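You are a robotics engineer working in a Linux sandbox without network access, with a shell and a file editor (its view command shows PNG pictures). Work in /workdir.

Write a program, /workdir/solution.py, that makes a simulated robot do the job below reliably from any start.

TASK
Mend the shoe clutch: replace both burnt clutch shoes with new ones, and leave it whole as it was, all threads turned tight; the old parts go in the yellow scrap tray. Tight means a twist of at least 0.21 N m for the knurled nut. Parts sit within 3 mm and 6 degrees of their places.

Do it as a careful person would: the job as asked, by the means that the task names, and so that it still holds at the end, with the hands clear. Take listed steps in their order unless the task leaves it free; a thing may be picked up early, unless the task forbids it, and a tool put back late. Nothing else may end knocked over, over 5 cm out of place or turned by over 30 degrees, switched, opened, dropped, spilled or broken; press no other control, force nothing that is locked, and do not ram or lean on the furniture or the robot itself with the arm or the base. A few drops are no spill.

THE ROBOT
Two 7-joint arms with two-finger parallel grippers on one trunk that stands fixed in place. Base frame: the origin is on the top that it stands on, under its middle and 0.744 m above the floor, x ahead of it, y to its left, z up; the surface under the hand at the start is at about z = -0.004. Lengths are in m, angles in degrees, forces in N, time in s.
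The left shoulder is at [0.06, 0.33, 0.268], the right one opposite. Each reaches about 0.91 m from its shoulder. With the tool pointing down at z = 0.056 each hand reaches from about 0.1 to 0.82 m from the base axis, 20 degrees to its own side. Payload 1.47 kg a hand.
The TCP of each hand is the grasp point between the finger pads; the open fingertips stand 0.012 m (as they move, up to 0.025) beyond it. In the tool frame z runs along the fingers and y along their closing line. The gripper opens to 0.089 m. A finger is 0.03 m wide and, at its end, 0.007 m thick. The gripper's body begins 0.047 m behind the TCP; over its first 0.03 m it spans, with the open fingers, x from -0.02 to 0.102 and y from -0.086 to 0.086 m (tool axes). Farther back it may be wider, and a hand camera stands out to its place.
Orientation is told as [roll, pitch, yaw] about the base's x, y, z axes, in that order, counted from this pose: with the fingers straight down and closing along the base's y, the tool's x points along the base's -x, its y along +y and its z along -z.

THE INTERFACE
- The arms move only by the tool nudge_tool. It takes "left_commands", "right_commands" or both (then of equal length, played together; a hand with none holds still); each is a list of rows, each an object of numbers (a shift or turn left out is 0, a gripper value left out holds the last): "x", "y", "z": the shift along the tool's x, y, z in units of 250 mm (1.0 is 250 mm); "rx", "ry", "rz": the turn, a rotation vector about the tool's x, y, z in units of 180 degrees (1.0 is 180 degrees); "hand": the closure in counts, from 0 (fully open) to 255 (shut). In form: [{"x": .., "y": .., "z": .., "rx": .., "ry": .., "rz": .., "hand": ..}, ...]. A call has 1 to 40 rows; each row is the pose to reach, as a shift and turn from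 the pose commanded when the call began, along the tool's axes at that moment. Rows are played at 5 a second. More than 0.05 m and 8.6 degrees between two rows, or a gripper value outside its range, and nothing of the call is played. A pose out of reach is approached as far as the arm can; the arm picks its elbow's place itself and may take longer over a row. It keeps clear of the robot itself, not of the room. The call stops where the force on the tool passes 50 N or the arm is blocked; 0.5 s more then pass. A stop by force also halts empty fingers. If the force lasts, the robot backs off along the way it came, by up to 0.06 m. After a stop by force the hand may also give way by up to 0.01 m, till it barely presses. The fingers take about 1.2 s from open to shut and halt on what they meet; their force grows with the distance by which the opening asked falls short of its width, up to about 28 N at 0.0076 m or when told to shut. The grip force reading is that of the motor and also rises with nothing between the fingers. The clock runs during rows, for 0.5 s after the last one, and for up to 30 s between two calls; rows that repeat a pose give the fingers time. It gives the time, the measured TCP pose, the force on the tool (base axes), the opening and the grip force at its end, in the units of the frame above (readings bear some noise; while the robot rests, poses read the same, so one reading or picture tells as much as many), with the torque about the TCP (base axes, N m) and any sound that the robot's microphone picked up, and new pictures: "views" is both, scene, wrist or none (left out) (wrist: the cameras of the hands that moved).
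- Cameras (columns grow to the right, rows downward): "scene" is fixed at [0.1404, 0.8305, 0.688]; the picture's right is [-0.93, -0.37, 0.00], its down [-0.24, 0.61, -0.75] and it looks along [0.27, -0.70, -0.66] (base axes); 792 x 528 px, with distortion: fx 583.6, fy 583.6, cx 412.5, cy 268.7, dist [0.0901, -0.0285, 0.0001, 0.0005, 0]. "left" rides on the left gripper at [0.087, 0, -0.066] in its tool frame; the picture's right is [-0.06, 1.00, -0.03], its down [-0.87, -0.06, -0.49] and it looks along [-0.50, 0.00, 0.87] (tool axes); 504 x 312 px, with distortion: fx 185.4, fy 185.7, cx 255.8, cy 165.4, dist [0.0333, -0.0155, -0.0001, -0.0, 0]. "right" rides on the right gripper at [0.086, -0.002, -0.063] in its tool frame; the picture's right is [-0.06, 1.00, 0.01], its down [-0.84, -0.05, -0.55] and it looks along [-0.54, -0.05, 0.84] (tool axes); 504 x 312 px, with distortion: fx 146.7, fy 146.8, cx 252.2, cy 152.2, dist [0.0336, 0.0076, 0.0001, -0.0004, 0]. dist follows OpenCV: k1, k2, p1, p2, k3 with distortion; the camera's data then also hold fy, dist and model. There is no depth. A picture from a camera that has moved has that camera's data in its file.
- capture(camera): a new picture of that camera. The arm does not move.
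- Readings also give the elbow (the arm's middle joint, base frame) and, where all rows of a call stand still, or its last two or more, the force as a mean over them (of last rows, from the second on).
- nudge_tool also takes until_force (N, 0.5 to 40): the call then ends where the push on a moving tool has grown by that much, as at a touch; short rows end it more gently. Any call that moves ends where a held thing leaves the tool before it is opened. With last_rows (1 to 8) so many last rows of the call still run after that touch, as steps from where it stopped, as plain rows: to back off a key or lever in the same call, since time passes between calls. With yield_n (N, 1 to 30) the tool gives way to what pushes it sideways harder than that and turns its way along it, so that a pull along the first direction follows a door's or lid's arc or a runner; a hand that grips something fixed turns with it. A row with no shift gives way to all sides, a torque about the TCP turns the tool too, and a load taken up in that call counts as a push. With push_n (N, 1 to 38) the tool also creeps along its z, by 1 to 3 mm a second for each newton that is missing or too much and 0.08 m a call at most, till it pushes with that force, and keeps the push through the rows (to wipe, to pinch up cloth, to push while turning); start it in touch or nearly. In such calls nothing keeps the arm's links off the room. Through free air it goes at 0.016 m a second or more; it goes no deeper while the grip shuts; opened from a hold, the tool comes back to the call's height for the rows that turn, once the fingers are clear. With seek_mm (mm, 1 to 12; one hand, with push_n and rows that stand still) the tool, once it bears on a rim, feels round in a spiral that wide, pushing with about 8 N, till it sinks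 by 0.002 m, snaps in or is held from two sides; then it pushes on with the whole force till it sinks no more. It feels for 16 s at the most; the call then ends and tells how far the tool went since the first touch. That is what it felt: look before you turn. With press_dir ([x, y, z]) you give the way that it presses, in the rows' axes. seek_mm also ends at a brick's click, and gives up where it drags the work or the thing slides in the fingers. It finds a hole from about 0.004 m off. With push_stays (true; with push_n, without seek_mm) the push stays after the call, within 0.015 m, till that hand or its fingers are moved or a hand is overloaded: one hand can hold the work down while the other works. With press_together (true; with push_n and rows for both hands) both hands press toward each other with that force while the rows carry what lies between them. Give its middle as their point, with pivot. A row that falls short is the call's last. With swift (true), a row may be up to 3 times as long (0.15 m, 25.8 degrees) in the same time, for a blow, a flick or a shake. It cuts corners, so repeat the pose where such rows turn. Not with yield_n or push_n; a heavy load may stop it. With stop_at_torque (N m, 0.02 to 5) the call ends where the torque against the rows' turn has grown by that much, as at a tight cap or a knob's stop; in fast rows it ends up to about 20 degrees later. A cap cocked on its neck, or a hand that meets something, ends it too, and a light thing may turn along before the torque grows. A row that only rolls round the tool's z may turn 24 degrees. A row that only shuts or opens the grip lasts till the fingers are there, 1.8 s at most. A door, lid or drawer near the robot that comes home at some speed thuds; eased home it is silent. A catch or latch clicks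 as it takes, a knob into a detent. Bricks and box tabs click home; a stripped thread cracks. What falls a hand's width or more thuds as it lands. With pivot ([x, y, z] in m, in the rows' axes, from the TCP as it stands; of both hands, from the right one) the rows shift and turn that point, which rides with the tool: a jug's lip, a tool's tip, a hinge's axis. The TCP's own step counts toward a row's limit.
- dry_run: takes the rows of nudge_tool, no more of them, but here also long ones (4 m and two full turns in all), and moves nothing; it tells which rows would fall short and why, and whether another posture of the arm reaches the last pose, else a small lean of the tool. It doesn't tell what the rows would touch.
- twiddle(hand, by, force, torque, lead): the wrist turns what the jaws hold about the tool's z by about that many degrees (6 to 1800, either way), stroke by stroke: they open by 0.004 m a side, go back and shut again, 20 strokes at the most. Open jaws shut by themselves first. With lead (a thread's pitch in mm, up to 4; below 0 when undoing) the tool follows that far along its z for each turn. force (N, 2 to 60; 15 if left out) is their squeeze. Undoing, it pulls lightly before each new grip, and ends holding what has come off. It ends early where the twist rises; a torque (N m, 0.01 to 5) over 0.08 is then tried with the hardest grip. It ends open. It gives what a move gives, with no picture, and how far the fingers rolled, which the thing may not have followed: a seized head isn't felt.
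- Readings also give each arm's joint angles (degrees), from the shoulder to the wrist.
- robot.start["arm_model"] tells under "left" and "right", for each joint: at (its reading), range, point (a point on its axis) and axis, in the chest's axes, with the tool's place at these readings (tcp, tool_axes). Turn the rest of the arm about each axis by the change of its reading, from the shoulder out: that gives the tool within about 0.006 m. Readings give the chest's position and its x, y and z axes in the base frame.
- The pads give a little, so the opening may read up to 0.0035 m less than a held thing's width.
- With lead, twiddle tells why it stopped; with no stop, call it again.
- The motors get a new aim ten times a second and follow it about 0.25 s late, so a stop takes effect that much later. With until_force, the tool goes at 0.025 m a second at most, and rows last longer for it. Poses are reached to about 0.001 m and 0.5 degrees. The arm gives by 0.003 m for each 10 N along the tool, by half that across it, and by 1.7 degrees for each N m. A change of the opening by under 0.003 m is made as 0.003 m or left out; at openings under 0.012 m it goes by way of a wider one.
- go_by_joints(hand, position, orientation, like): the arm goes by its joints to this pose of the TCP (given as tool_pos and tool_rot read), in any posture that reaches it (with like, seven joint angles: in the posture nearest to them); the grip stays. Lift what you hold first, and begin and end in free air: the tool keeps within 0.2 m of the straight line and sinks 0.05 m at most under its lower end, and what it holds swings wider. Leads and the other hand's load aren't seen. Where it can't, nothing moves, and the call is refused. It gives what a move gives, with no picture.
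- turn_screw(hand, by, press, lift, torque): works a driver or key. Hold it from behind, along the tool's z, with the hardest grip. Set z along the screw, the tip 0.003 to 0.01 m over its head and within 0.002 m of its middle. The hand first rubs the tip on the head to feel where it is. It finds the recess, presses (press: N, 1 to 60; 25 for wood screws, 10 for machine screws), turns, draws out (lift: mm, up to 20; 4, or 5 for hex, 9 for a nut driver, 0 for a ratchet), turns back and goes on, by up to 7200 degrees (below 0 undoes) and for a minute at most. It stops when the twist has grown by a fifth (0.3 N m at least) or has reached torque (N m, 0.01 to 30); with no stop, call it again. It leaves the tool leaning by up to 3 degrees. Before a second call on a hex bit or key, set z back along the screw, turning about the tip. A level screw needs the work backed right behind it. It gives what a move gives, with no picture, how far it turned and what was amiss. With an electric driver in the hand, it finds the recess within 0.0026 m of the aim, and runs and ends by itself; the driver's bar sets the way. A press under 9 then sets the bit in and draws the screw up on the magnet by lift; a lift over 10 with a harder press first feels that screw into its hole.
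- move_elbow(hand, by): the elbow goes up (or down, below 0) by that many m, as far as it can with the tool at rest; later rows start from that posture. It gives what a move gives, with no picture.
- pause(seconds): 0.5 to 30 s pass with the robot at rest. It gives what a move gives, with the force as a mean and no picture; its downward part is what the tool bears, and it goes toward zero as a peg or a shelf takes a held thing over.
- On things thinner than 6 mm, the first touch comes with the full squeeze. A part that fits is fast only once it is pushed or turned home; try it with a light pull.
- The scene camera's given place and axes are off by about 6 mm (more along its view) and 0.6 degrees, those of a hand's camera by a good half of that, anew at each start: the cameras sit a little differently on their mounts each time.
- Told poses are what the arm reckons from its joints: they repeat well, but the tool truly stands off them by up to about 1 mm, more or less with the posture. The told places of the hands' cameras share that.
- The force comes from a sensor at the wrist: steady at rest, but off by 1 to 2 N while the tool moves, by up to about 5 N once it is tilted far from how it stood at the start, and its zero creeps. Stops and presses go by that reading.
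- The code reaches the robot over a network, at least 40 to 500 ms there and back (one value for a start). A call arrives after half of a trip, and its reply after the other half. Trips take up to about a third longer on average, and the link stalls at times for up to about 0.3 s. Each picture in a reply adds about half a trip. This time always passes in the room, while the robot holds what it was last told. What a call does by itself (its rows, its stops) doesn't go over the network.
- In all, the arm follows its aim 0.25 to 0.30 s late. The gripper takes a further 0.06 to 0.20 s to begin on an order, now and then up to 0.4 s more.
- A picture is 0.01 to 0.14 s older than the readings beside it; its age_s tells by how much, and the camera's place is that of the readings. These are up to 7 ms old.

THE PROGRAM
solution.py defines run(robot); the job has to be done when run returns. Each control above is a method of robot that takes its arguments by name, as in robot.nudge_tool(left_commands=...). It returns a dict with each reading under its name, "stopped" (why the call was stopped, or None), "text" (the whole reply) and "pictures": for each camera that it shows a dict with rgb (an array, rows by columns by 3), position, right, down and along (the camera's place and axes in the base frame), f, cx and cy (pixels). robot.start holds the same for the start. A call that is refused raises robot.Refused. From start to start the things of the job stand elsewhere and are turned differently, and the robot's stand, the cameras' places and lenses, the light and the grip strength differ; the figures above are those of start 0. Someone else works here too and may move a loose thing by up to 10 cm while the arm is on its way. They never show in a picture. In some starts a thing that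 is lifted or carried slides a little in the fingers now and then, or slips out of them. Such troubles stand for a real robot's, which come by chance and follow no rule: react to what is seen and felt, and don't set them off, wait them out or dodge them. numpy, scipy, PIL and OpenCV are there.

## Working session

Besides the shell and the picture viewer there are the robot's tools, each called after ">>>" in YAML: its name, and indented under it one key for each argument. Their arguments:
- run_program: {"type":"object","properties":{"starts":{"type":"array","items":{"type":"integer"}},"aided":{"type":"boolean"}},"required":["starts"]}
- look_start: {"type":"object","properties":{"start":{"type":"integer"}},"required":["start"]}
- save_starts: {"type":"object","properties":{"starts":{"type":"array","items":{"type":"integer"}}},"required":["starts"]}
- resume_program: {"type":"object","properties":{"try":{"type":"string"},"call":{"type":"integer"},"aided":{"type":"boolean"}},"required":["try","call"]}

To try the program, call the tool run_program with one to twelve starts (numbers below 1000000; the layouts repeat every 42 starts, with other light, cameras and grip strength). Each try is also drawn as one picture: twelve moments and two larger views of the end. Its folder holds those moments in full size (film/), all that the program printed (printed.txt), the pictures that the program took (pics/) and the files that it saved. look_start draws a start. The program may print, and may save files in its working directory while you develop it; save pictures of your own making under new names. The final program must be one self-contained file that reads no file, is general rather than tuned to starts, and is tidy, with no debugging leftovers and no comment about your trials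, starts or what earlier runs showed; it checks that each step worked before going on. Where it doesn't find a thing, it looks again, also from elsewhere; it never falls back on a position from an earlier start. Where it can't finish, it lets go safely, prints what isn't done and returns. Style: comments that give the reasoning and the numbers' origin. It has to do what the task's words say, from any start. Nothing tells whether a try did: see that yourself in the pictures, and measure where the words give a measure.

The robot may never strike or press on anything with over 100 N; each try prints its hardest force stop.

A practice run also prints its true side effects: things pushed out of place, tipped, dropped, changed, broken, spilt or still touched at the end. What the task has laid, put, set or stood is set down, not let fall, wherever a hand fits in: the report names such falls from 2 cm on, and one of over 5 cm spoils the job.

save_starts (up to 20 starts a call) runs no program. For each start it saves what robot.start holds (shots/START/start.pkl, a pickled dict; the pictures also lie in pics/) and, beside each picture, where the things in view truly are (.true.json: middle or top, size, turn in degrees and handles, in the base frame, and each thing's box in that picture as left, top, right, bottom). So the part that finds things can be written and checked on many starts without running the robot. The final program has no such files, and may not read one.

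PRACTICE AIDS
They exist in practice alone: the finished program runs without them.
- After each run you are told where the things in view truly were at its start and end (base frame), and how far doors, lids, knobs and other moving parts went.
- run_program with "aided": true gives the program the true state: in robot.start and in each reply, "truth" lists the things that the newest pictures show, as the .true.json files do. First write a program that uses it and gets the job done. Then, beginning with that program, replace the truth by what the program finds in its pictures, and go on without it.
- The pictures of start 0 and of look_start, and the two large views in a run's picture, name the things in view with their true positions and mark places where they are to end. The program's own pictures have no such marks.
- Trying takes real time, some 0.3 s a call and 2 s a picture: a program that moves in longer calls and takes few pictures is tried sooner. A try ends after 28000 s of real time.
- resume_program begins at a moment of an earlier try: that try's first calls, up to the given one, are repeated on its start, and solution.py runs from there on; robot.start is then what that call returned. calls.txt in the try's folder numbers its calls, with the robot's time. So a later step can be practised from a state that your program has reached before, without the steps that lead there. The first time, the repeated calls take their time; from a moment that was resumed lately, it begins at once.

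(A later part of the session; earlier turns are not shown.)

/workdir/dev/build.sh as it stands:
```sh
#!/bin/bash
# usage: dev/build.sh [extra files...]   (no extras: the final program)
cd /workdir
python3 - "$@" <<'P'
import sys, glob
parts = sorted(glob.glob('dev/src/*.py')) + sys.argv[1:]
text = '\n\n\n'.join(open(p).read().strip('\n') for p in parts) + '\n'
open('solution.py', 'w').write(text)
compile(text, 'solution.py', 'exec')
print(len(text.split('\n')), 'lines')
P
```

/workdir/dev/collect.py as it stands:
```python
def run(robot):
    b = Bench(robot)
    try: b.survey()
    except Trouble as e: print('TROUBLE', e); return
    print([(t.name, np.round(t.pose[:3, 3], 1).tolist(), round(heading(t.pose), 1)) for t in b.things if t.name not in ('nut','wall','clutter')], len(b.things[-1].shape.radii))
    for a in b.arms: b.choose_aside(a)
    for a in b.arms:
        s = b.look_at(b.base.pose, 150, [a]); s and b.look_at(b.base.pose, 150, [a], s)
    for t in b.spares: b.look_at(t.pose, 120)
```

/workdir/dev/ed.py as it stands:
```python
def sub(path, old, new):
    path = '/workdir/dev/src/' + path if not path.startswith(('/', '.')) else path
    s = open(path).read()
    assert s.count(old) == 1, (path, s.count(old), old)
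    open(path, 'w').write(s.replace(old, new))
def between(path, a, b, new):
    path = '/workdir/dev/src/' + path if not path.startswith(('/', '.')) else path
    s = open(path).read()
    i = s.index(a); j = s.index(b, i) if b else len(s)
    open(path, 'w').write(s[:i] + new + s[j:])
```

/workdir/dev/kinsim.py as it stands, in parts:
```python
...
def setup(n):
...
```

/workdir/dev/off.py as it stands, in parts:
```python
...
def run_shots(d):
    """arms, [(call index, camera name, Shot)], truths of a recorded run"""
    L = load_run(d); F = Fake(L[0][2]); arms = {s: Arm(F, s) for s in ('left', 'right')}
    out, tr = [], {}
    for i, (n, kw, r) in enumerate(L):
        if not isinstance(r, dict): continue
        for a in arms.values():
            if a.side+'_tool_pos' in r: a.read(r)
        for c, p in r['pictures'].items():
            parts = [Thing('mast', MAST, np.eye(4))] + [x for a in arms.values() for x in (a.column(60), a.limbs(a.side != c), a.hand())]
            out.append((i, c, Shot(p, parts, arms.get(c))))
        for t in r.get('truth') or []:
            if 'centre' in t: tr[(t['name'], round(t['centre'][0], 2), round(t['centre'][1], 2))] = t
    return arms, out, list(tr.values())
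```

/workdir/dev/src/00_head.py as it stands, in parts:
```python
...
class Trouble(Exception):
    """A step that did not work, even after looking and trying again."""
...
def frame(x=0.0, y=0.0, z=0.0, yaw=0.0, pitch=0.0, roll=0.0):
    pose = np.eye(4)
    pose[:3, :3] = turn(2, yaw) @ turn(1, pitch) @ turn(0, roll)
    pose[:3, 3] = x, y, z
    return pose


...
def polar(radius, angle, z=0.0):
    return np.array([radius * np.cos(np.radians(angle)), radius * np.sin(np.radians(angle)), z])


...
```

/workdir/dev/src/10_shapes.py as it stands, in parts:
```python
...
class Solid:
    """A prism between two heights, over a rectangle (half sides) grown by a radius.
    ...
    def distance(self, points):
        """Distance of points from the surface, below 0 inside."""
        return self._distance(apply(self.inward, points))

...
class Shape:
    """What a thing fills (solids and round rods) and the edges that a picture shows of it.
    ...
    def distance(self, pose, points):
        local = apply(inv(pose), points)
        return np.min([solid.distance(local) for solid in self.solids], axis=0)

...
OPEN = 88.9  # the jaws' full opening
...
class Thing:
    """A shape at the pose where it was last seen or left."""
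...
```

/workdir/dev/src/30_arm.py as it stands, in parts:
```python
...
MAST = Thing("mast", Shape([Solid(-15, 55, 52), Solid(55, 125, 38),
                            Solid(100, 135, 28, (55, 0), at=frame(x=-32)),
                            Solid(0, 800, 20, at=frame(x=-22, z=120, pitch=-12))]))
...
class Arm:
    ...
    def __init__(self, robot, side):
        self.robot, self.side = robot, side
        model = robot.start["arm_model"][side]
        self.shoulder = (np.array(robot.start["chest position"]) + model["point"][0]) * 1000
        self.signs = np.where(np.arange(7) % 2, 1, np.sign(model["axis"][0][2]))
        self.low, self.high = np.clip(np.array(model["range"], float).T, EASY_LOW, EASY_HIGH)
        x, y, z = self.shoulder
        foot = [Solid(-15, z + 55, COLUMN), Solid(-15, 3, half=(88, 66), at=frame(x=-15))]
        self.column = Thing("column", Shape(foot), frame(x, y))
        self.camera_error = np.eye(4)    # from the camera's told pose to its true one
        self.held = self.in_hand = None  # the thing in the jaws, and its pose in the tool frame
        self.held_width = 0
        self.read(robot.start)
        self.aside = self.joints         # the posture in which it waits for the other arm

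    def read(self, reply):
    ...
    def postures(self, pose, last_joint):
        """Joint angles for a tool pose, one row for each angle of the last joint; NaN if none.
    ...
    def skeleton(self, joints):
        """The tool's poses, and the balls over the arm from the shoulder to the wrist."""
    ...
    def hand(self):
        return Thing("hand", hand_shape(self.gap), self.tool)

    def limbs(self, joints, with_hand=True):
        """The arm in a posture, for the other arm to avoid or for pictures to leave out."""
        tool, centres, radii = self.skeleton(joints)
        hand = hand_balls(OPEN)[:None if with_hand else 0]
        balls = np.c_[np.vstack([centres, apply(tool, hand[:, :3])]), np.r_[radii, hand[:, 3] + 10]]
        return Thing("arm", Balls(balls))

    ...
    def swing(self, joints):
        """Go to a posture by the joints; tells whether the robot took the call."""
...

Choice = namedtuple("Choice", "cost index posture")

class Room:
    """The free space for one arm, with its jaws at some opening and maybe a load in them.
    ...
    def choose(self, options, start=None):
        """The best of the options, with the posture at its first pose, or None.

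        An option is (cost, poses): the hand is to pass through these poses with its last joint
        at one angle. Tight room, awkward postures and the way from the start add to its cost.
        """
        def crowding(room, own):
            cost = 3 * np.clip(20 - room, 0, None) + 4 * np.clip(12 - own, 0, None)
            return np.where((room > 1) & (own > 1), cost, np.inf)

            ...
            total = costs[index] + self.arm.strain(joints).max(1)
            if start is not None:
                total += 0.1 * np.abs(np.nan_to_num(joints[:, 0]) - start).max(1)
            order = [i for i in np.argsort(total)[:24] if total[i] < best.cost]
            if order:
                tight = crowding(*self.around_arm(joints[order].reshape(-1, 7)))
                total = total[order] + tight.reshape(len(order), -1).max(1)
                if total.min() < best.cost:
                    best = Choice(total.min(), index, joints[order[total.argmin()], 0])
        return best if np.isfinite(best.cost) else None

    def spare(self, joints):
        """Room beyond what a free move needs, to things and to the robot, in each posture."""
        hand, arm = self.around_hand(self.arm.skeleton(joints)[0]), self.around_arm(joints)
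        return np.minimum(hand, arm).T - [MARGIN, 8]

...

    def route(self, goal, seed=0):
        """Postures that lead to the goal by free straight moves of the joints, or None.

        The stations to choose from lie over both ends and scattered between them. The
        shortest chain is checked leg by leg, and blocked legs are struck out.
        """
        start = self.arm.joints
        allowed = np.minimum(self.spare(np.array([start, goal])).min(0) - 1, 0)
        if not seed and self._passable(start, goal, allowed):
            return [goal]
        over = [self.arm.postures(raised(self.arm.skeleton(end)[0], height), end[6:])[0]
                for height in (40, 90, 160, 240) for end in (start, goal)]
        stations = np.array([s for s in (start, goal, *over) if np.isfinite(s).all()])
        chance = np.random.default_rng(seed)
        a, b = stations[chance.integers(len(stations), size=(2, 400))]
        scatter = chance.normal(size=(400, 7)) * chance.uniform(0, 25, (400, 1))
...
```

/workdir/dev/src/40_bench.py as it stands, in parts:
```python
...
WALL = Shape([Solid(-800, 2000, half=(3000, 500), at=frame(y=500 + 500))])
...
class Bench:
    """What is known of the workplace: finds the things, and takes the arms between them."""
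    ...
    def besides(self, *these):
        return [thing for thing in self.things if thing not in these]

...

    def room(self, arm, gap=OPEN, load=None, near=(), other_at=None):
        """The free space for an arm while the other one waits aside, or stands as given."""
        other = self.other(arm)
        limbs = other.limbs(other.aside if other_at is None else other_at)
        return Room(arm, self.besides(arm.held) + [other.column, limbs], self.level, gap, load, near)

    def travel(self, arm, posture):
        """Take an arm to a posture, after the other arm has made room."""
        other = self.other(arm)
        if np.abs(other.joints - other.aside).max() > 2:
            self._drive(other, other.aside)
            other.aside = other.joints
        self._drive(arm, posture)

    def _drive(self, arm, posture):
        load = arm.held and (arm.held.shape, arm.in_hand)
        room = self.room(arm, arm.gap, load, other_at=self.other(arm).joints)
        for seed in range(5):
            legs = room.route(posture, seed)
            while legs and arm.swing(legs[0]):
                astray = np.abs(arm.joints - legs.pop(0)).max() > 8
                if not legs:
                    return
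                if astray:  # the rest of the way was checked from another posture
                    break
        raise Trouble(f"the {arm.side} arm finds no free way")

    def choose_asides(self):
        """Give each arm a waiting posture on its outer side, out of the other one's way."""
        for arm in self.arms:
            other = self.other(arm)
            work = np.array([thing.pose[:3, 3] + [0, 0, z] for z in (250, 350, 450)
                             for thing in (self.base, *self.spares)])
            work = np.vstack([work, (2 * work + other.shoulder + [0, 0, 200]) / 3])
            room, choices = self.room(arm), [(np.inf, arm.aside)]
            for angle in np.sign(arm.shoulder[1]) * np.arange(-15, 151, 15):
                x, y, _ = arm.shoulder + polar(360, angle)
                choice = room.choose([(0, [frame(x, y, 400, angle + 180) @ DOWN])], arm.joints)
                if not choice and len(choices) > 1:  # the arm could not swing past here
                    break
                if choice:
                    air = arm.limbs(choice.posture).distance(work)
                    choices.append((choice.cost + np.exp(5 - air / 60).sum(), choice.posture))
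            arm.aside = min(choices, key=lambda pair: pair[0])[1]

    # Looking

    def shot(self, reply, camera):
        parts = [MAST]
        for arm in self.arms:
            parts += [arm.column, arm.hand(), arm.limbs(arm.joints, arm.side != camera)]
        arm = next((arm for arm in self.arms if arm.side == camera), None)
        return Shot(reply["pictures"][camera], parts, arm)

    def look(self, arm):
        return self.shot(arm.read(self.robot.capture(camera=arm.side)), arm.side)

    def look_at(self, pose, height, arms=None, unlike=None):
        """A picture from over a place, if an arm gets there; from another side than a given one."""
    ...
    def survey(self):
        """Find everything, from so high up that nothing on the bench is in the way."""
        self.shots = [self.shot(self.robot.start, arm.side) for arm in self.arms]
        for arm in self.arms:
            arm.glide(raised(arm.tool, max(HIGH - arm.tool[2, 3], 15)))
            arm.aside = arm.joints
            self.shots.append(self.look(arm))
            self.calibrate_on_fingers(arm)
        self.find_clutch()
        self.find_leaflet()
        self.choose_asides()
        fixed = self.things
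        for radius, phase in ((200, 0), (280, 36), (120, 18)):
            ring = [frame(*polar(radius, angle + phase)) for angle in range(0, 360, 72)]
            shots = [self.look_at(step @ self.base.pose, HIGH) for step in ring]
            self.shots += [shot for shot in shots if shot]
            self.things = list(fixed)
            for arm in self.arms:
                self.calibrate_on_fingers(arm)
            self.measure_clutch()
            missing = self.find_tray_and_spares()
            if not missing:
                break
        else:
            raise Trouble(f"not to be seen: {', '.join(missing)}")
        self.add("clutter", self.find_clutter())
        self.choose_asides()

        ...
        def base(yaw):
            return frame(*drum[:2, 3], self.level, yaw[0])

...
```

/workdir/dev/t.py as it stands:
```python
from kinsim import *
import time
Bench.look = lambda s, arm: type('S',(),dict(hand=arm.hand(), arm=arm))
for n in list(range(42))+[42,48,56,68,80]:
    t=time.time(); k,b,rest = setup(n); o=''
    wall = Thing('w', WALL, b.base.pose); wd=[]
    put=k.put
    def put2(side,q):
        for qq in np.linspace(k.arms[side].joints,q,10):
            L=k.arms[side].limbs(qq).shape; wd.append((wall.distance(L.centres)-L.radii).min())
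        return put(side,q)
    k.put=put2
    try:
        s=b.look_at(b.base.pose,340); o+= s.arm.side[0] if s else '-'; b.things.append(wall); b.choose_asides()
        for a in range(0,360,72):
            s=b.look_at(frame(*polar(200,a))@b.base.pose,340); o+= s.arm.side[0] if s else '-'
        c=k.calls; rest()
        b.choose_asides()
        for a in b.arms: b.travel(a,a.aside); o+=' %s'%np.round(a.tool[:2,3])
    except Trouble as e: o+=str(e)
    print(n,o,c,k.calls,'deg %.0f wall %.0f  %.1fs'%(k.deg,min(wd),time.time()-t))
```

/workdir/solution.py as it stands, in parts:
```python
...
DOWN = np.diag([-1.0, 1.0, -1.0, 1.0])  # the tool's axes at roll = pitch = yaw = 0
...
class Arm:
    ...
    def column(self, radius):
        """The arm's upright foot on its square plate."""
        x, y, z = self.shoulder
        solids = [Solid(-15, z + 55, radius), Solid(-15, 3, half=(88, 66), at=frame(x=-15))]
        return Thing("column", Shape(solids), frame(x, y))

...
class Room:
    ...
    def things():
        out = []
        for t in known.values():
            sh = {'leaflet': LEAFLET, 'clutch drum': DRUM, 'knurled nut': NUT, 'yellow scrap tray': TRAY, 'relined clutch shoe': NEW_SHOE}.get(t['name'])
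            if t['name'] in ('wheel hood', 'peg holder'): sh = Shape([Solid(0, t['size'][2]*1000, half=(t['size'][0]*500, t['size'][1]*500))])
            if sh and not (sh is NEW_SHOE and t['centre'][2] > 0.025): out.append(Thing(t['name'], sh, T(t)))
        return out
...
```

```bash
cd /workdir/dev && cat > e.py <<'E'
from ed import *
between('40_bench.py', '    def choose_asides(self):', '    # Looking', '''    def choose_asides(self):
        """Give each arm a waiting posture far from where the other one may have to work."""
        for arm in self.arms:
            other = self.other(arm)
            work = np.array([thing.pose[:3, 3] + [0, 0, z] for z in (250, 350, 450)
                             for thing in (self.base, self.base, self.tray, *self.spares) if thing])
            work = np.vstack([work, (2 * work + other.shoulder + [0, 0, 200]) / 3])
            room, choices = self.room(arm), []
            for angle, (radius, z) in itertools.product(range(-45, 136, 15), ((340, 400), (270, 450))):
                angle *= np.sign(arm.shoulder[1])
                x, y, _ = arm.shoulder + polar(radius, angle)
                choice = room.choose([(0, [frame(x, y, z, angle + 180) @ DOWN])], arm.joints)
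                if choice:
                    balls = arm.limbs(choice.posture).shape
                    nearness = np.exp((balls.radii - cdist(work, balls.centres)) / 60)
                    choices.append((choice.cost + 3 * nearness.sum(), choice.posture))
            choices.sort(key=lambda pair: pair[0])
            arm.aside = next((goal for _, goal in choices[:6] if room.route(goal)), arm.aside)

''')
sub('/workdir/dev/collect.py', "    for a in b.arms: b.choose_aside(a)\n", "    for a in b.arms: b.travel(a, a.aside); b.look(a)\n")
sub('/workdir/dev/off.py', "parts = [Thing('mast', MAST, np.eye(4))] + [x for a in arms.values() for x in (a.column(60), a.limbs(a.side != c), a.hand())]", "parts = [MAST] + [x for a in arms.values() for x in (a.column, a.limbs(a.joints, a.side != c), a.hand())]")
E
python3 e.py && python3 t.py
```

```text
0 rrllll [ 60. 670.] [ 300. -570.] 9 12 deg 734 wall 91  0.5s
1 rrlllr [300. 571.] [ 388. -242.] 10 13 deg 727 wall 10  0.4s
2 rrllrr [-28. 658.] [ 400. -330.] 12 15 deg 880 wall 80  0.5s
3 rrrllr [230. 625.] [ 294. -195.] 10 13 deg 769 wall 31  0.4s
4 rrllrr [354. 500.] [ 321. -260.] 10 13 deg 773 wall 143  0.4s
5 rrllll [148. 658.] [ 300. -571.] 9 12 deg 739 wall 108  0.5s
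6 rrllrr [388. 418.] [ 400. -330.] 10 13 deg 683 wall 129  0.5s
7 rrllll [148. 658.] [ 300. -571.] 9 12 deg 708 wall 61  0.5s
8 rrllrr [230. 625.] [ 321. -260.] 10 13 deg 731 wall 37  0.4s
9 rrllll [ 60. 670.] [ 355. -500.] 8 11 deg 709 wall 120  0.5s
10 llllll [-28. 659.] [ 355. -500.] 7 10 deg 644 wall 146  0.5s
11 rrllll [ 60. 670.] [ 301. -571.] 9 12 deg 732 wall 51  0.5s
12 rrllrr [388. 418.] [ 400. -330.] 11 14 deg 600 wall 130  0.5s
13 rrrrrr [301. 570.] [ 389. -418.] 7 10 deg 550 wall 111  0.4s
14 rrllll [ 60. 670.] [ 355. -500.] 9 12 deg 758 wall 105  0.5s
15 rrllll [ 60. 670.] [ 355. -500.] 8 11 deg 688 wall 120  0.5s
16 rrlllr [148. 659.] [ 388. -418.] 10 13 deg 868 wall 73  0.5s
17 rrllrr [389. 418.] [ 321. -260.] 11 14 deg 869 wall 151  0.5s
18 rrllrr [388. 418.] [ 400. -330.] 11 14 deg 829 wall 149  0.5s
19 rrllll [ 60. 670.] [ 301. -570.] 9 12 deg 714 wall 35  0.5s
20 rrlllr [300. 570.] [ 388. -242.] 10 13 deg 729 wall 31  0.4s
21 rrllll [148. 658.] [ 354. -500.] 8 11 deg 693 wall 93  0.5s
22 rrllll [ 60. 670.] [ 300. -571.] 9 12 deg 766 wall 24  0.5s
23 llllthe right arm finds no free way 9 8 deg 545 wall -14  3.2s
24 rrllll [ 60. 670.] [ 354. -500.] 8 11 deg 681 wall 83  0.5s
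25 rrllll [148. 658.] [ 301. -571.] 9 12 deg 692 wall 59  0.5s
26 rrllll [388. 418.] [ 354. -500.] 8 10 deg 710 wall 155  0.5s
27 rrllll [388. 418.] [ 400. -330.] 8 10 deg 833 wall 156  0.4s
28 rrllrr [230. 625.] [ 321. -260.] 9 12 deg 771 wall 25  0.4s
29 rrlllr [ 60. 670.] [ 330. -330.] 9 12 deg 886 wall 66  0.5s
30 rrrllr [230. 624.] [ 389. -242.] 10 13 deg 734 wall 37  0.4s
31 rrllrr [388. 418.] [ 400. -330.] 12 15 deg 847 wall 150  0.5s
32 rrllll [ 60. 670.] [ 354. -500.] 8 11 deg 728 wall 125  0.5s
33 rrllrr [389. 418.] [ 321. -260.] 10 13 deg 838 wall 138  0.4s
34 rrllll [-28. 658.] [ 355. -500.] 8 11 deg 701 wall 126  0.5s
35 llllrr [-110.  624.] [ 321. -260.] 9 12 deg 768 wall 137  0.4s
36 rrllll [389. 418.] [ 355. -500.] 8 10 deg 727 wall 112  0.4s
37 rrllrr [388. 418.] [ 388. -242.] 9 12 deg 853 wall 182  0.4s
38 rrrlll [148. 658.] [ 354. -500.] 10 13 deg 719 wall 65  0.5s
39 rrllrr [301. 570.] [ 389. -242.] 9 12 deg 772 wall 36  0.4s
40 rrllll [-28. 658.] [ 355. -500.] 9 12 deg 672 wall 133  0.5s
41 rrllll [388. 418.] [ 354. -500.] 9 11 deg 691 wall 126  0.5s
42 rrrlll [388. 418.] [ 354. -500.] 9 11 deg 779 wall 76  0.5s
48 rrllll [230. 625.] [ 354. -500.] 8 11 deg 686 wall 122  0.5s
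56 llllrr [355. 500.] [ 321. -260.] 9 12 deg 716 wall 104  0.4s
68 rrrr-- [388. 418.] [ 388. -418.] 6 10 deg 487 wall 311  0.6s
80 ll-lll [355. 160.] [ 355. -500.] 6 8 deg 476 wall 90  0.5s
```

```bash
cd /workdir/dev && python3 - <<'E'
from ed import *
sub('40_bench.py', "for angle, (radius, z) in itertools.product(range(-45, 136, 15), ((340, 400), (270, 450))):", "for angle, radius in itertools.product(range(-45, 136, 15), (280, 360, 440)):")
sub('40_bench.py', "frame(x, y, z, angle + 180)", "frame(x, y, 400, angle + 180)")
E
cat > t2.py <<'E'
from kinsim import *
Bench.look = lambda s, arm: type('S',(),dict(hand=arm.hand(), arm=arm))
k,b,rest = setup(23)
wall = Thing('w', WALL, b.base.pose)
L,R=b.arms
print(R.joints, R.tool[:3,3])
s=b.look_at(b.base.pose,340); b.things.append(wall); b.choose_asides()
print(L.aside, R.aside, R.skeleton(R.aside)[0][:3,3])
d=b._drive
def dd(arm,p):
    room=b.room(arm,arm.gap,None,other_at=b.other(arm).joints)
    print(arm.side, arm.joints, p, arm.skeleton(p)[0][:3,3], room.spare(np.array([arm.joints,p])).ravel())
    d(arm,p)
b._drive=dd
for a in range(0,360,72):
    s=b.look_at(frame(*polar(200,a))@b.base.pose,340)
E
python3 t2.py 2>&1 | tail -22
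```

```text
[-135.     -5.81   -0.     95.06   -0.     90.75    0.  ] [-90.   -35.9   -0.   120.28   0.    95.62   0.  ] [  60.  -610.2  400. ]
right [  58.48  -52.48  -31.29  125.45  -24.85  101.48 -147.  ] [-90.   -35.9   -0.   120.28   0.    95.62   0.  ] [  60.  -610.2  400. ] [-20.49 124.    24.46 139.67]
left [ 30.21 -42.86   6.22 132.72  -2.29 103.51 154.  ] [ 30.64 -14.63  -3.76 113.26 -12.86  90.53 128.  ] [409.68 214.76 339.3 ] [ 78.7   84.24  78.7  189.29]
left [ 30.64 -14.63  -3.76 113.26 -12.86  90.53 128.  ] [ -9.96 -35.52   0.16 129.53 -11.37  95.68 130.  ] [301.11 422.07 339.3 ] [ 78.7  189.29  78.7  123.82]
left [ -9.96 -35.52   0.16 129.53 -11.37  95.68 130.  ] [-109.55  -62.43    8.73  140.14    1.25  115.52  154.  ] [ 47.88 430.8  339.3 ] [ 78.7  123.82  78.7    5.01]
left [-109.55  -62.43    8.73  140.14    1.25  115.52  154.  ] [-135.     -5.81   -0.     95.06   -0.     90.75    0.  ] [-251.13  640.93  400.  ] [ 78.7    5.01  78.7  231.55]
right [-90.   -35.9   -0.   120.28   0.    95.62   0.  ] [ 92.1  -21.82  -1.4  124.76   2.11  62.26 -10.  ] [ 47.88  97.2  339.3 ] [ 24.46 139.67  55.61  48.28]
Traceback (most recent call last):
  File "/workdir/dev/t2.py", line 16, in <module>
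    s=b.look_at(frame(*polar(200,a))@b.base.pose,340)
  File "/workdir/dev/src/40_bench.py", line 110, in look_at
    self.travel(arm, choice.posture)
    ~~~~~~~~~~~^^^^^^^^^^^^^^^^^^^^^
  File "/workdir/dev/src/40_bench.py", line 51, in travel
    self._drive(arm, posture)
    ~~~~~~~~~~~^^^^^^^^^^^^^^
  File "/workdir/dev/t2.py", line 13, in dd
    d(arm,p)
    ~^^^^^^^
  File "/workdir/dev/src/40_bench.py", line 64, in _drive
    raise Trouble(f"the {arm.side} arm finds no free way")
off.Trouble: the right arm finds no free way
```

```bash
cd /workdir/dev && python3 - <<'E'
from ed import *
sub('40_bench.py', '''            choices.sort(key=lambda pair: pair[0])
            arm.aside = next((goal for _, goal in choices[:6] if room.route(goal)), arm.aside)
''', '''            for _, posture in sorted(choices, key=lambda pair: pair[0]):
                if room.route(posture, choices[0][1]):  # it can get back in from there
                    arm.aside = posture
                    break
''')
sub('40_bench.py', "legs = room.route(posture, seed)", "legs = room.route(arm.joints, posture, seed)")
sub('30_arm.py', '''    def route(self, goal, seed=0):
        """Postures that lead to the goal by free straight moves of the joints, or None.
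''', '''    def route(self, start, goal, seed=0):
        """Postures that lead on to the goal by free straight moves of the joints, or None.
''')
sub('30_arm.py', "        start = self.arm.joints\n        allowed", "        allowed")
E
python3 t.py
```

```text
0 rrrrrr [-251.  641.] [ -54. -755.] 8 12 deg 524 wall 150  0.7s
1 rrrllr [-251.  641.] [ 330. -257.] 12 15 deg 811 wall 30  0.6s
2 rrllll [-251.  641.] [ 371. -641.] 11 14 deg 756 wall 9  0.8s
3 rrrllr [-251.  641.] [ 302. -190.] 11 14 deg 884 wall 31  0.6s
4 rthe left arm finds no free way 11 1 deg 34 wall 284  5.4s
5 rrrlll [174. 755.] [  60. -770.] 11 14 deg 805 wall 10  0.7s
6 rrlllr [-251.  641.] [ 500. -330.] 12 15 deg 919 wall 86  0.6s
7 rrrlll [ 60. 770.] [ 174. -755.] 11 14 deg 772 wall 29  0.7s
8 rrlllr [-251.  641.] [ 331. -257.] 12 15 deg 783 wall 34  0.7s
9 rrrlll [-54. 755.] [ 174. -755.] 11 14 deg 844 wall 66  0.7s
10 llllll [-251.  641.] [  60. -770.] 8 11 deg 673 wall 105  0.7s
11 rrrlll [ 60. 770.] [ 280. -711.] 11 14 deg 795 wall 2  1.1s
12 rrllrr [-251.  641.] [ 485. -216.] 11 14 deg 687 wall 96  0.6s
13 rrrrrr [280. 711.] [-251. -641.] 8 12 deg 533 wall 129  0.6s
14 rrllll [-54. 755.] [ 280. -711.] 10 13 deg 803 wall 4  0.7s
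15 rrrlll [ 60. 770.] [ 280. -711.] 10 13 deg 808 wall 25  0.7s
16 rrllll [-160.  711.] [ 280. -711.] 11 14 deg 761 wall 14  1.0s
17 rrllrr [-251.  641.] [ 485. -216.] 12 15 deg 878 wall 118  0.7s
18 rrllll [-54. 755.] [ 371. -641.] 11 14 deg 725 wall 108  0.7s
19 rrllll [-54. 755.] [ 371. -641.] 11 14 deg 812 wall 5  0.9s
20 rrrllr [-251.  641.] [ 408. -237.] 12 15 deg 788 wall 24  0.8s
21 rrrlll [-54. 755.] [ 174. -755.] 10 13 deg 814 wall 19  0.7s
22 rrllll [-160.  711.] [ 371. -641.] 10 13 deg 847 wall 15  1.2s
23 llllrr [-251.  641.] [ 302. -190.] 8 11 deg 663 wall -13  1.5s
24 rrrlll [-54. 755.] [ 174. -755.] 10 13 deg 794 wall 12  0.7s
25 rrrlll [-54. 755.] [ 280. -711.] 11 14 deg 756 wall 7  1.1s
26 rrrlll [ 60. 770.] [ 174. -755.] 10 13 deg 872 wall 62  0.8s
27 rthe left arm finds no free way 10 1 deg 61 wall 292  7.0s
28 rrllrr [-251.  641.] [ 331. -257.] 11 14 deg 822 wall 21  0.6s
29 rrlllr [-251.  641.] [ 500. -330.] 11 14 deg 970 wall 13  0.7s
30 rrrllr [-251.  641.] [ 408. -237.] 13 16 deg 837 wall 27  0.9s
31 rthe left arm finds no free way 13 1 deg 34 wall 298  7.3s
32 rrrlll [-54. 755.] [ 174. -755.] 11 14 deg 854 wall 56  0.9s
33 rthe left arm finds no free way 11 1 deg 44 wall 275  6.0s
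34 rrrlll [-54. 755.] [ 280. -711.] 10 13 deg 812 wall 49  0.9s
35 llllrr [-251.  641.] [ 302. -190.] 10 13 deg 730 wall 78  0.8s
36 rrrlll [ 60. 770.] [ 174. -755.] 11 14 deg 882 wall 8  1.0s
37 rrllrr [-251.  641.] [ 485. -216.] 10 13 deg 856 wall 140  0.8s
38 rrrlll [ 60. 770.] [ 174. -755.] 11 14 deg 776 wall 28  0.9s
39 rrrlrr [-251.  641.] [ 408. -237.] 12 15 deg 786 wall 27  0.7s
40 rrrlll [-54. 755.] [ 280. -711.] 11 14 deg 841 wall 54  1.0s
41 rrllll [-54. 755.] [ 371. -641.] 11 14 deg 702 wall 70  0.8s
42 rrrlll [ 60. 770.] [ 174. -755.] 11 14 deg 883 wall 5  0.9s
48 rrrlll [ 60. 770.] [ 174. -755.] 11 14 deg 786 wall 37  0.9s
56 llllrr [-251.  641.] [ 485. -216.] 10 13 deg 791 wall 38  1.1s
68 rrrr-- [-54. 755.] [ 441. -550.] 7 10 deg 472 wall 311  1.0s
80 ll-lll [372. 150.] [ 174. -755.] 7 9 deg 476 wall 18  0.8s
```

```bash
cd /workdir/dev && python3 - <<'E'
from ed import *
between('40_bench.py', '    def room(self, arm, gap=OPEN', '    # Looking', '''    def room(self, arm, gap=OPEN, load=None, near=(), now=False):
        """The free space for an arm as it is now, or once the other arm has made room."""
        other = self.other(arm)
        limbs = other.limbs(other.joints) if now or not other.asides else other.core
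        return Room(arm, self.besides(arm.held) + [other.column, limbs], self.level, gap, load, near)

    def list_asides(self, arm):
        """Find the postures, high up and round its outer side, in which an arm can wait."""
        room, arm.asides = self.room(arm), []
        for angle in np.sign(arm.shoulder[1]) * np.arange(-45, 136, 15):
            places = [arm.shoulder + polar(radius, angle) for radius in (320, 420)]
            choices = [room.choose([(0, [frame(x, y, 400, angle + 180) @ DOWN])]) for x, y, _ in places]
            if arm.asides and not any(choices):  # the arm could not swing past here
                break
            arm.asides += [choice.postures[0] for choice in choices if choice]

    def travel(self, arm, postures):
        """Take an arm to the first of the postures that it needs; the other arm makes room."""
        other = self.other(arm)
        needed = [arm.limbs(joints) for joints in [*np.linspace(arm.joints, postures[0], 6), *postures]]

        def cost(joints):
            balls = other.limbs(joints).shape
            air = np.array([(limbs.distance(balls.centres) - balls.radii).min() for limbs in needed])
            tight = np.clip(70 - air, 0, None)
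            return 0.5 * np.abs(joints - other.joints)[:6].max() + tight.mean() + 5 * tight[6:].max()

        for joints in sorted([other.joints, *other.asides], key=cost)[:4]:
            if joints is other.joints or self._drive(other, joints):
                break
        if not self._drive(arm, postures[0]):
            raise Trouble(f"the {arm.side} arm finds no free way")

    def _drive(self, arm, posture):
        room = self.room(arm, arm.gap, arm.held and (arm.held.shape, arm.in_hand), now=True)
        for seed in range(5):
            legs = room.route(arm.joints, posture, seed)
            while legs and arm.swing(legs[0]):
                astray = np.abs(arm.joints - legs.pop(0)).max() > 8
                if not legs:
                    return True
                if astray:  # the rest of the way was checked from another posture
                    break
        return False

''')
sub('40_bench.py', "self.travel(arm, choice.posture)", "self.travel(arm, choice.postures)")
sub('40_bench.py', """            arm.aside = arm.joints
            self.shots.append(self.look(arm))
            self.calibrate""", """            self.shots.append(self.look(arm))
            self.calibrate""")
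sub('40_bench.py', """                arm.aside = arm.joints
""", "")
sub('40_bench.py', """        self.choose_asides()
        fixed""", """        for arm in self.arms:
            self.list_asides(arm)
        fixed""")
sub('40_bench.py', """        self.choose_asides()
""", "")
sub('30_arm.py', """        self.read(robot.start)
        self.aside = self.joints         # the posture in which it waits for the other arm
""", """        self.asides = []                 # postures in which it can wait for the other arm
        self.read(robot.start)
""")
sub('30_arm.py', """        self.camera_error = np.eye(4) """, """        self.core = Thing("arm", Shape([Solid(z, z + 330, 80)]), frame(x, y))  # never quite free
        self.camera_error = np.eye(4) """)
sub('30_arm.py', '"cost index posture"', '"cost index postures"')
sub('30_arm.py', 'joints[order[total.argmin()], 0])', 'joints[order[total.argmin()]])')
sub('30_arm.py', 'with the posture at its first pose, or None', 'with the postures at its poses, or None')
sub('/workdir/dev/collect.py', "    for a in b.arms: b.travel(a, a.aside); b.look(a)\n", "")
sub('/workdir/dev/t.py', "b.things.append(wall); b.choose_asides()", "b.things.append(wall); [b.list_asides(a) for a in b.arms]")
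sub('/workdir/dev/t.py', """        b.choose_asides()
        for a in b.arms: b.travel(a,a.aside); o+=' %s'%np.round(a.tool[:2,3])
""", """        for a in b.arms: s=b.look_at(b.base.pose,150,[a]); o+=' %d %s %s'%(len(a.asides), bool(s), np.round(b.other(a).tool[:2,3]))
""")
E
python3 t.py
```

```text
0 rrrlrr 20 True [ 309. -121.] 26 True [380. 330.] 8 11 deg 657 wall 150  0.4s
1 rrlllr 21 True [304. -58.] 5 True [380. 330.] 8 11 deg 599 wall 59  0.4s
2 rrllrr 19 True [ 337. -170.] 26 True [480. 330.] 9 13 deg 807 wall 153  0.6s
3 rrlllr 21 True [ 337. -170.] 4 True [466. 221.] 7 11 deg 619 wall 31  0.4s
4 rrllrr 21 True [ 286. -104.] 26 True [466. 221.] 9 13 deg 920 wall 130  0.4s
5 rrllrr 20 True [ 317. -107.] 26 True [380. 330.] 8 11 deg 733 wall 236  0.5s
6 rrllrr 21 True [ 286. -104.] 26 True [380. 330.] 7 11 deg 616 wall 221  0.5s
7 rrrlrr 20 True [ 325. -100.] 26 True [380. 330.] 9 12 deg 835 wall 167  0.5s
8 rrllrr 21 True [ 337. -170.] 5 True [466. 221.] 7 11 deg 593 wall 63  0.4s
9 rrllrr 20 True [280. -78.] 26 True [380. 330.] 8 11 deg 659 wall 205  0.4s
10 llllrl 23 True [ 286. -104.] 26 True [466. 221.] 8 11 deg 676 wall 146  0.4s
11 rrrlrr 20 True [323. -73.] 26 True [380. 330.] 8 11 deg 788 wall 168  0.4s
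12 rrllrr 21 True [ 286. -104.] 26 True [466. 221.] 9 14 deg 809 wall 137  0.4s
13 rrrrrr 25 True [ 330. -209.] 26 True [337. 170.] 6 9 deg 433 wall 129  0.4s
14 rrllrr 19 True [292. -23.] 26 True [480. 330.] 8 11 deg 623 wall 167  0.4s
15 rrrlrr 20 True [290. -60.] 26 True [380. 330.] 9 12 deg 819 wall 182  0.4s
16 rrllrr 20 True [ 337. -170.] 26 True [380. 330.] 7 11 deg 604 wall 170  0.4s
17 rrllrr 21 True [ 286. -104.] 26 True [466. 221.] 9 13 deg 810 wall 155  0.4s
18 rrllrr 19 True [ 337. -170.] 26 True [480. 330.] 7 11 deg 616 wall 135  0.5s
19 rrllrr 21 True [318. -50.] 26 True [380. 330.] 8 11 deg 601 wall 189  0.4s
20 rrrlrr 21 True [307. -78.] 6 True [380. 330.] 9 12 deg 815 wall 23  0.4s
21 rrrlrr 21 True [ 286. -107.] 26 True [466. 221.] 8 11 deg 706 wall 147  0.4s
22 rrllrr 20 True [349. -13.] 26 True [380. 330.] 8 11 deg 570 wall 205  0.4s
23 llllrr 26 True [271.  25.] 4 True [357.  33.] 7 12 deg 821 wall -13  0.5s
24 rrllrr 20 True [293. -97.] 26 True [380. 330.] 8 11 deg 645 wall 145  0.4s
25 rrllrr 22 True [ 330. -106.] 26 True [369. 247.] 8 11 deg 628 wall 166  0.5s
26 rrllrl 21 True [ 369. -247.] 26 True [380. 330.] 9 12 deg 751 wall 203  0.5s
27 rrllrr 21 True [ 286. -104.] 26 True [466. 221.] 7 11 deg 751 wall 143  0.4s
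28 rrllrr 19 True [ 337. -170.] 5 True [480. 330.] 7 12 deg 580 wall 49  0.5s
29 rrllrr 20 True [350. -10.] 26 True [380. 330.] 8 11 deg 557 wall 206  0.5s
30 rrllrr 21 True [273. -77.] 6 True [380. 330.] 8 11 deg 646 wall 62  0.3s
31 rrllrr 21 True [253.  19.] 26 True [466. 221.] 9 13 deg 884 wall 146  0.4s
32 rrllrr 20 True [290. -78.] 26 True [380. 330.] 8 11 deg 667 wall 231  0.5s
33 rrllrr 21 True [ 286. -104.] 26 True [466. 221.] 10 14 deg 1046 wall 111  0.9s
34 rrllrr 20 True [296. -46.] 26 True [380. 330.] 8 11 deg 609 wall 183  0.4s
35 llllrl 23 True [ 424. -120.] 26 True [369. 247.] 11 15 deg 980 wall 195  0.6s
36 rrllrl 20 True [ 369. -247.] 26 True [380. 330.] 9 12 deg 732 wall 220  0.4s
37 rrllrr 21 True [ 424. -120.] 26 True [466. 221.] 9 14 deg 1018 wall 144  0.6s
38 rrrlrr 21 True [ 266. -102.] 26 True [380. 330.] 9 12 deg 716 wall 145  0.4s
39 rrrlrr 20 True [298. -67.] 6 True [380. 330.] 8 11 deg 775 wall 59  0.4s
40 rrllrr 20 True [ 337. -170.] 26 True [380. 330.] 7 11 deg 626 wall 185  0.4s
41 rrllrr 21 True [ 337. -170.] 26 True [466. 221.] 7 11 deg 577 wall 168  0.4s
42 rrllrl 20 True [ 369. -247.] 26 True [380. 330.] 9 12 deg 763 wall 150  0.4s
48 rrrlrr 21 True [ 284. -103.] 26 True [380. 330.] 8 11 deg 788 wall 156  0.4s
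56 llllrr 24 True [257.  18.] 26 True [-237.  627.] 8 13 deg 936 wall 168  0.5s
68 rrrr-- 26 False [-172. -923.] 26 True [463.  -2.] 5 6 deg 274 wall 311  0.5s
80 ll-lll 22 True [387.  59.] 26 False [260. 922.] 5 6 deg 291 wall 237  0.4s
```

```bash
cd /workdir && dev/build.sh dev/collect.py dev/rec.py
```

```text
1256 lines
```

>>> run_program:
  starts: [0,3,23,30,33,13]
  aided: true

```text
start 0: the program ran to its end; ended at 2 s after 2 calls; force stops 0; side effects: none; picture: runs/017_start0/film.png
truly, at the start (base frame, m): side plate middle [0.284, 0.101, 0.056], turned -90.0 degrees; clutch drum middle [0.285, 0.101, 0.055], turned -90.0 degrees; relined clutch shoe middle [0.305, -0.019, 0.006], turned -68.0 degrees; relined clutch shoe middle [0.233, -0.16, 0.006], turned -24.0 degrees; knurled nut middle [0.285, 0.101, 0.085], turned -90.0 degrees; burnt clutch shoe middle [0.301, 0.13, 0.04], turned 60.0 degrees; yellow scrap tray top [0.249, 0.406, 0.0], turned -97.0 degrees; leaflet middle [0.569, -0.004, 0.128], turned -97.0 degrees; yellow scrap tray middle [0.249, 0.406, 0.01], turned -97.0 degrees; wheel hood middle [0.291, -0.361, 0.067], turned -84.0 degrees
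truly, at the end (base frame, m): side plate middle [0.284, 0.101, 0.056], turned -90.0 degrees; clutch drum middle [0.285, 0.101, 0.055], turned -90.0 degrees; relined clutch shoe middle [0.305, -0.019, 0.006], turned -68.0 degrees; relined clutch shoe middle [0.233, -0.16, 0.006], turned -24.0 degrees; knurled nut middle [0.285, 0.101, 0.085], turned -90.0 degrees; burnt clutch shoe middle [0.301, 0.13, 0.04], turned 60.0 degrees; yellow scrap tray top [0.249, 0.406, 0.0], turned -97.0 degrees; leaflet middle [0.569, -0.004, 0.128], turned -97.0 degrees; yellow scrap tray middle [0.249, 0.406, 0.01], turned -97.0 degrees; wheel hood middle [0.291, -0.361, 0.067], turned -84.0 degrees
Traceback (most recent call last):
  File "solution.py", line 1252, in run
    try: _run(REC)
         ~~~~^^^^^
  File "solution.py", line 1218, in run
    try: b.survey()
         ~~~~~~~~^^
  File "solution.py", line 1064, in survey
    self.shots.append(self.look(arm))
                      ~~~~~~~~~^^^^^
  File "solution.py", line 1002, in look
    return self.shot(arm.read(self.robot.capture(camera=arm.side)), arm.side)
                     ~~~~~~~~^^^^^^^^^^^^^^^^^^^^^^^^^^^^^^^^^^^^^
  File "solution.py", line 647, in read
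    self.tool = frame(*value("tool_pos") * 1000, *value("tool_rot")[::-1]) @ DOWN
                       ~~~~~^^^^^^^^^^^^
  File "solution.py", line 645, in value
    return np.array(reply[f"{self.side}_{name}"], float)
                    ~~~~~^^^^^^^^^^^^^^^^^^^^^^^
KeyError: 'left_tool_pos'

cpu 0 s

start 3: the program ran to its end; ended at 1 s after 2 calls; force stops 0; side effects: none; picture: runs/017_start3/film.png
truly, at the start (base frame, m): side plate middle [0.2, 0.172, 0.051], turned -143.0 degrees; clutch drum middle [0.201, 0.172, 0.049], turned -143.0 degrees; relined clutch shoe middle [0.254, 0.289, 0.0], turned 65.0 degrees; relined clutch shoe middle [0.121, 0.105, 0.0], turned 34.0 degrees; knurled nut middle [0.201, 0.172, 0.08], turned -143.0 degrees; yellow scrap tray top [0.441, 0.373, -0.006], turned -155.0 degrees; leaflet middle [0.422, -0.015, 0.123], turned -140.0 degrees; yellow scrap tray middle [0.441, 0.373, 0.004], turned -155.0 degrees
truly, at the end (base frame, m): side plate middle [0.2, 0.172, 0.051], turned -143.0 degrees; clutch drum middle [0.201, 0.172, 0.049], turned -143.0 degrees; relined clutch shoe middle [0.254, 0.289, 0.0], turned 65.0 degrees; relined clutch shoe middle [0.121, 0.105, 0.0], turned 34.0 degrees; knurled nut middle [0.201, 0.172, 0.08], turned -143.0 degrees; yellow scrap tray top [0.441, 0.373, -0.006], turned -155.0 degrees; leaflet middle [0.422, -0.015, 0.123], turned -140.0 degrees; yellow scrap tray middle [0.441, 0.373, 0.004], turned -155.0 degrees
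Traceback (most recent call last):
  File "solution.py", line 1252, in run
    try: _run(REC)
         ~~~~^^^^^
  File "solution.py", line 1218, in run
    try: b.survey()
         ~~~~~~~~^^
  File "solution.py", line 1064, in survey
    self.shots.append(self.look(arm))
                      ~~~~~~~~~^^^^^
  File "solution.py", line 1002, in look
    return self.shot(arm.read(self.robot.capture(camera=arm.side)), arm.side)
                     ~~~~~~~~^^^^^^^^^^^^^^^^^^^^^^^^^^^^^^^^^^^^^
  File "solution.py", line 647, in read
    self.tool = frame(*value("tool_pos") * 1000, *value("tool_rot")[::-1]) @ DOWN
                       ~~~~~^^^^^^^^^^^^
  File "solution.py", line 645, in value
    return np.array(reply[f"{self.side}_{name}"], float)
                    ~~~~~^^^^^^^^^^^^^^^^^^^^^^^
KeyError: 'left_tool_pos'

cpu 0 s

start 23: the program ran to its end; ended at 2 s after 2 calls; force stops 0; side effects: none; picture: runs/017_start23/film.png
truly, at the start (base frame, m): side plate middle [0.2, 0.264, 0.059], turned -125.0 degrees; clutch drum middle [0.201, 0.264, 0.058], turned -125.0 degrees; relined clutch shoe middle [0.16, 0.43, 0.009], turned 113.0 degrees; relined clutch shoe middle [-0.021, 0.118, 0.009], turned 33.0 degrees; knurled nut middle [0.201, 0.264, 0.088], turned -125.0 degrees; burnt clutch shoe middle [0.198, 0.23, 0.043], turned -95.0 degrees; yellow scrap tray top [0.352, 0.516, 0.003], turned -107.0 degrees; yellow scrap tray middle [0.352, 0.516, 0.013], turned -107.0 degrees
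truly, at the end (base frame, m): side plate middle [0.2, 0.264, 0.059], turned -125.0 degrees; clutch drum middle [0.201, 0.264, 0.058], turned -125.0 degrees; relined clutch shoe middle [0.16, 0.43, 0.009], turned 113.0 degrees; relined clutch shoe middle [-0.021, 0.118, 0.009], turned 33.0 degrees; knurled nut middle [0.201, 0.264, 0.088], turned -125.0 degrees; burnt clutch shoe middle [0.198, 0.23, 0.043], turned -95.0 degrees; yellow scrap tray top [0.352, 0.516, 0.003], turned -107.0 degrees; yellow scrap tray middle [0.352, 0.516, 0.013], turned -107.0 degrees
Traceback (most recent call last):
  File "solution.py", line 1252, in run
    try: _run(REC)
         ~~~~^^^^^
  File "solution.py", line 1218, in run
    try: b.survey()
         ~~~~~~~~^^
  File "solution.py", line 1064, in survey
    self.shots.append(self.look(arm))
                      ~~~~~~~~~^^^^^
  File "solution.py", line 1002, in look
    return self.shot(arm.read(self.robot.capture(camera=arm.side)), arm.side)
                     ~~~~~~~~^^^^^^^^^^^^^^^^^^^^^^^^^^^^^^^^^^^^^
  File "solution.py", line 647, in read
    self.tool = frame(*value("tool_pos") * 1000, *value("tool_rot")[::-1]) @ DOWN
                       ~~~~~^^^^^^^^^^^^
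  File "solution.py", line 645, in value
    return np.array(reply[f"{self.side}_{name}"], float)
                    ~~~~~^^^^^^^^^^^^^^^^^^^^^^^
KeyError: 'left_tool_pos'

cpu 0 s

start 30: the program ran to its end; ended at 2 s after 2 calls; force stops 0; side effects: none; picture: runs/017_start30/film.png
truly, at the start (base frame, m): side plate middle [0.249, 0.145, 0.052], turned -136.0 degrees; clutch drum middle [0.249, 0.145, 0.051], turned -136.0 degrees; relined clutch shoe middle [0.156, 0.07, 0.002], turned 153.0 degrees; relined clutch shoe middle [-0.094, 0.068, 0.002], turned 29.0 degrees; knurled nut middle [0.249, 0.145, 0.081], turned -136.0 degrees; burnt clutch shoe middle [0.282, 0.153, 0.036], turned 14.0 degrees; yellow scrap tray top [0.472, 0.357, -0.004], turned -142.0 degrees; leaflet middle [0.449, -0.045, 0.124], turned -130.0 degrees; yellow scrap tray middle [0.472, 0.357, 0.006], turned -142.0 degrees
truly, at the end (base frame, m): side plate middle [0.249, 0.145, 0.052], turned -136.0 degrees; clutch drum middle [0.249, 0.145, 0.051], turned -136.0 degrees; relined clutch shoe middle [0.156, 0.07, 0.002], turned 153.0 degrees; relined clutch shoe middle [-0.094, 0.068, 0.002], turned 29.0 degrees; knurled nut middle [0.249, 0.145, 0.081], turned -136.0 degrees; burnt clutch shoe middle [0.282, 0.153, 0.036], turned 14.0 degrees; yellow scrap tray top [0.472, 0.357, -0.004], turned -142.0 degrees; leaflet middle [0.449, -0.045, 0.124], turned -130.0 degrees; yellow scrap tray middle [0.472, 0.357, 0.006], turned -142.0 degrees
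Traceback (most recent call last):
  File "solution.py", line 1252, in run
    try: _run(REC)
         ~~~~^^^^^
  File "solution.py", line 1218, in run
    try: b.survey()
         ~~~~~~~~^^
  File "solution.py", line 1064, in survey
    self.shots.append(self.look(arm))
                      ~~~~~~~~~^^^^^
  File "solution.py", line 1002, in look
    return self.shot(arm.read(self.robot.capture(camera=arm.side)), arm.side)
                     ~~~~~~~~^^^^^^^^^^^^^^^^^^^^^^^^^^^^^^^^^^^^^
  File "solution.py", line 647, in read
    self.tool = frame(*value("tool_pos") * 1000, *value("tool_rot")[::-1]) @ DOWN
                       ~~~~~^^^^^^^^^^^^
  File "solution.py", line 645, in value
    return np.array(reply[f"{self.side}_{name}"], float)
                    ~~~~~^^^^^^^^^^^^^^^^^^^^^^^
KeyError: 'left_tool_pos'

cpu 0 s

start 33: the program ran to its end; ended at 2 s after 2 calls; force stops 0; side effects: none; picture: runs/017_start33/film.png
truly, at the start (base frame, m): side plate middle [0.195, 0.275, 0.052], turned -80.0 degrees; clutch drum middle [0.195, 0.275, 0.051], turned -80.0 degrees; relined clutch shoe middle [0.207, 0.039, 0.001], turned 3.0 degrees; relined clutch shoe middle [0.237, 0.16, 0.001], turned -84.0 degrees; knurled nut middle [0.195, 0.275, 0.081], turned -80.0 degrees; yellow scrap tray top [0.118, 0.58, -0.005], turned -70.0 degrees; leaflet middle [0.46, 0.336, 0.124], turned -100.0 degrees; wheel hood middle [0.277, -0.226, 0.063], turned -32.0 degrees; tool rest middle [0.403, -0.232, 0.031], turned -32.0 degrees; peg holder middle [0.357, -0.203, 0.008], turned -32.0 degrees; yellow scrap tray middle [0.118, 0.58, 0.005], turned -70.0 degrees
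truly, at the end (base frame, m): side plate middle [0.195, 0.275, 0.052], turned -80.0 degrees; clutch drum middle [0.195, 0.275, 0.051], turned -80.0 degrees; relined clutch shoe middle [0.207, 0.039, 0.001], turned 3.0 degrees; relined clutch shoe middle [0.237, 0.16, 0.001], turned -84.0 degrees; knurled nut middle [0.195, 0.275, 0.081], turned -80.0 degrees; yellow scrap tray top [0.118, 0.58, -0.005], turned -70.0 degrees; leaflet middle [0.46, 0.336, 0.124], turned -100.0 degrees; wheel hood middle [0.277, -0.226, 0.063], turned -32.0 degrees; tool rest middle [0.403, -0.232, 0.031], turned -32.0 degrees; peg holder middle [0.357, -0.203, 0.008], turned -32.0 degrees; yellow scrap tray middle [0.118, 0.58, 0.005], turned -70.0 degrees
Traceback (most recent call last):
  File "solution.py", line 1252, in run
    try: _run(REC)
         ~~~~^^^^^
  File "solution.py", line 1218, in run
    try: b.survey()
         ~~~~~~~~^^
  File "solution.py", line 1064, in survey
    self.shots.append(self.look(arm))
                      ~~~~~~~~~^^^^^
  File "solution.py", line 1002, in look
    return self.shot(arm.read(self.robot.capture(camera=arm.side)), arm.side)
                     ~~~~~~~~^^^^^^^^^^^^^^^^^^^^^^^^^^^^^^^^^^^^^
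  File "solution.py", line 647, in read
    self.tool = frame(*value("tool_pos") * 1000, *value("tool_rot")[::-1]) @ DOWN
                       ~~~~~^^^^^^^^^^^^
  File "solution.py", line 645, in value
    return np.array(reply[f"{self.side}_{name}"], float)
                    ~~~~~^^^^^^^^^^^^^^^^^^^^^^^
KeyError: 'left_tool_pos'

cpu 0 s

start 13: the program ran to its end; ended at 1 s after 2 calls; force stops 0; side effects: none; picture: runs/017_start13/film.png
truly, at the start (base frame, m): side plate middle [0.221, -0.002, 0.053], turned -104.0 degrees; clutch drum middle [0.221, -0.002, 0.052], turned -104.0 degrees; relined clutch shoe middle [0.329, 0.083, 0.002], turned 13.0 degrees; relined clutch shoe middle [0.184, -0.288, 0.002], turned 98.0 degrees; knurled nut middle [0.221, -0.002, 0.082], turned -104.0 degrees; burnt clutch shoe middle [0.23, -0.034, 0.036], turned -74.0 degrees; burnt clutch shoe middle [0.245, 0.022, 0.036], turned 46.0 degrees; yellow scrap tray top [0.27, 0.275, -0.004], turned -85.0 degrees; leaflet middle [0.477, -0.153, 0.125], turned -102.0 degrees; yellow scrap tray middle [0.27, 0.275, 0.006], turned -85.0 degrees
truly, at the end (base frame, m): side plate middle [0.221, -0.002, 0.053], turned -104.0 degrees; clutch drum middle [0.221, -0.002, 0.052], turned -104.0 degrees; relined clutch shoe middle [0.329, 0.083, 0.002], turned 13.0 degrees; relined clutch shoe middle [0.184, -0.288, 0.002], turned 98.0 degrees; knurled nut middle [0.221, -0.002, 0.082], turned -104.0 degrees; burnt clutch shoe middle [0.23, -0.034, 0.036], turned -74.0 degrees; burnt clutch shoe middle [0.245, 0.022, 0.036], turned 46.0 degrees; yellow scrap tray top [0.27, 0.275, -0.004], turned -85.0 degrees; leaflet middle [0.477, -0.153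, 0.125], turned -102.0 degrees; yellow scrap tray middle [0.27, 0.275, 0.006], turned -85.0 degrees
Traceback (most recent call last):
  File "solution.py", line 1252, in run
    try: _run(REC)
         ~~~~^^^^^
  File "solution.py", line 1218, in run
    try: b.survey()
         ~~~~~~~~^^
  File "solution.py", line 1064, in survey
    self.shots.append(self.look(arm))
                      ~~~~~~~~~^^^^^
  File "solution.py", line 1002, in look
    return self.shot(arm.read(self.robot.capture(camera=arm.side)), arm.side)
                     ~~~~~~~~^^^^^^^^^^^^^^^^^^^^^^^^^^^^^^^^^^^^^
  File "solution.py", line 647, in read
    self.tool = frame(*value("tool_pos") * 1000, *value("tool_rot")[::-1]) @ DOWN
                       ~~~~~^^^^^^^^^^^^
  File "solution.py", line 645, in value
    return np.array(reply[f"{self.side}_{name}"], float)
                    ~~~~~^^^^^^^^^^^^^^^^^^^^^^^
KeyError: 'left_tool_pos'

cpu 0 s
```

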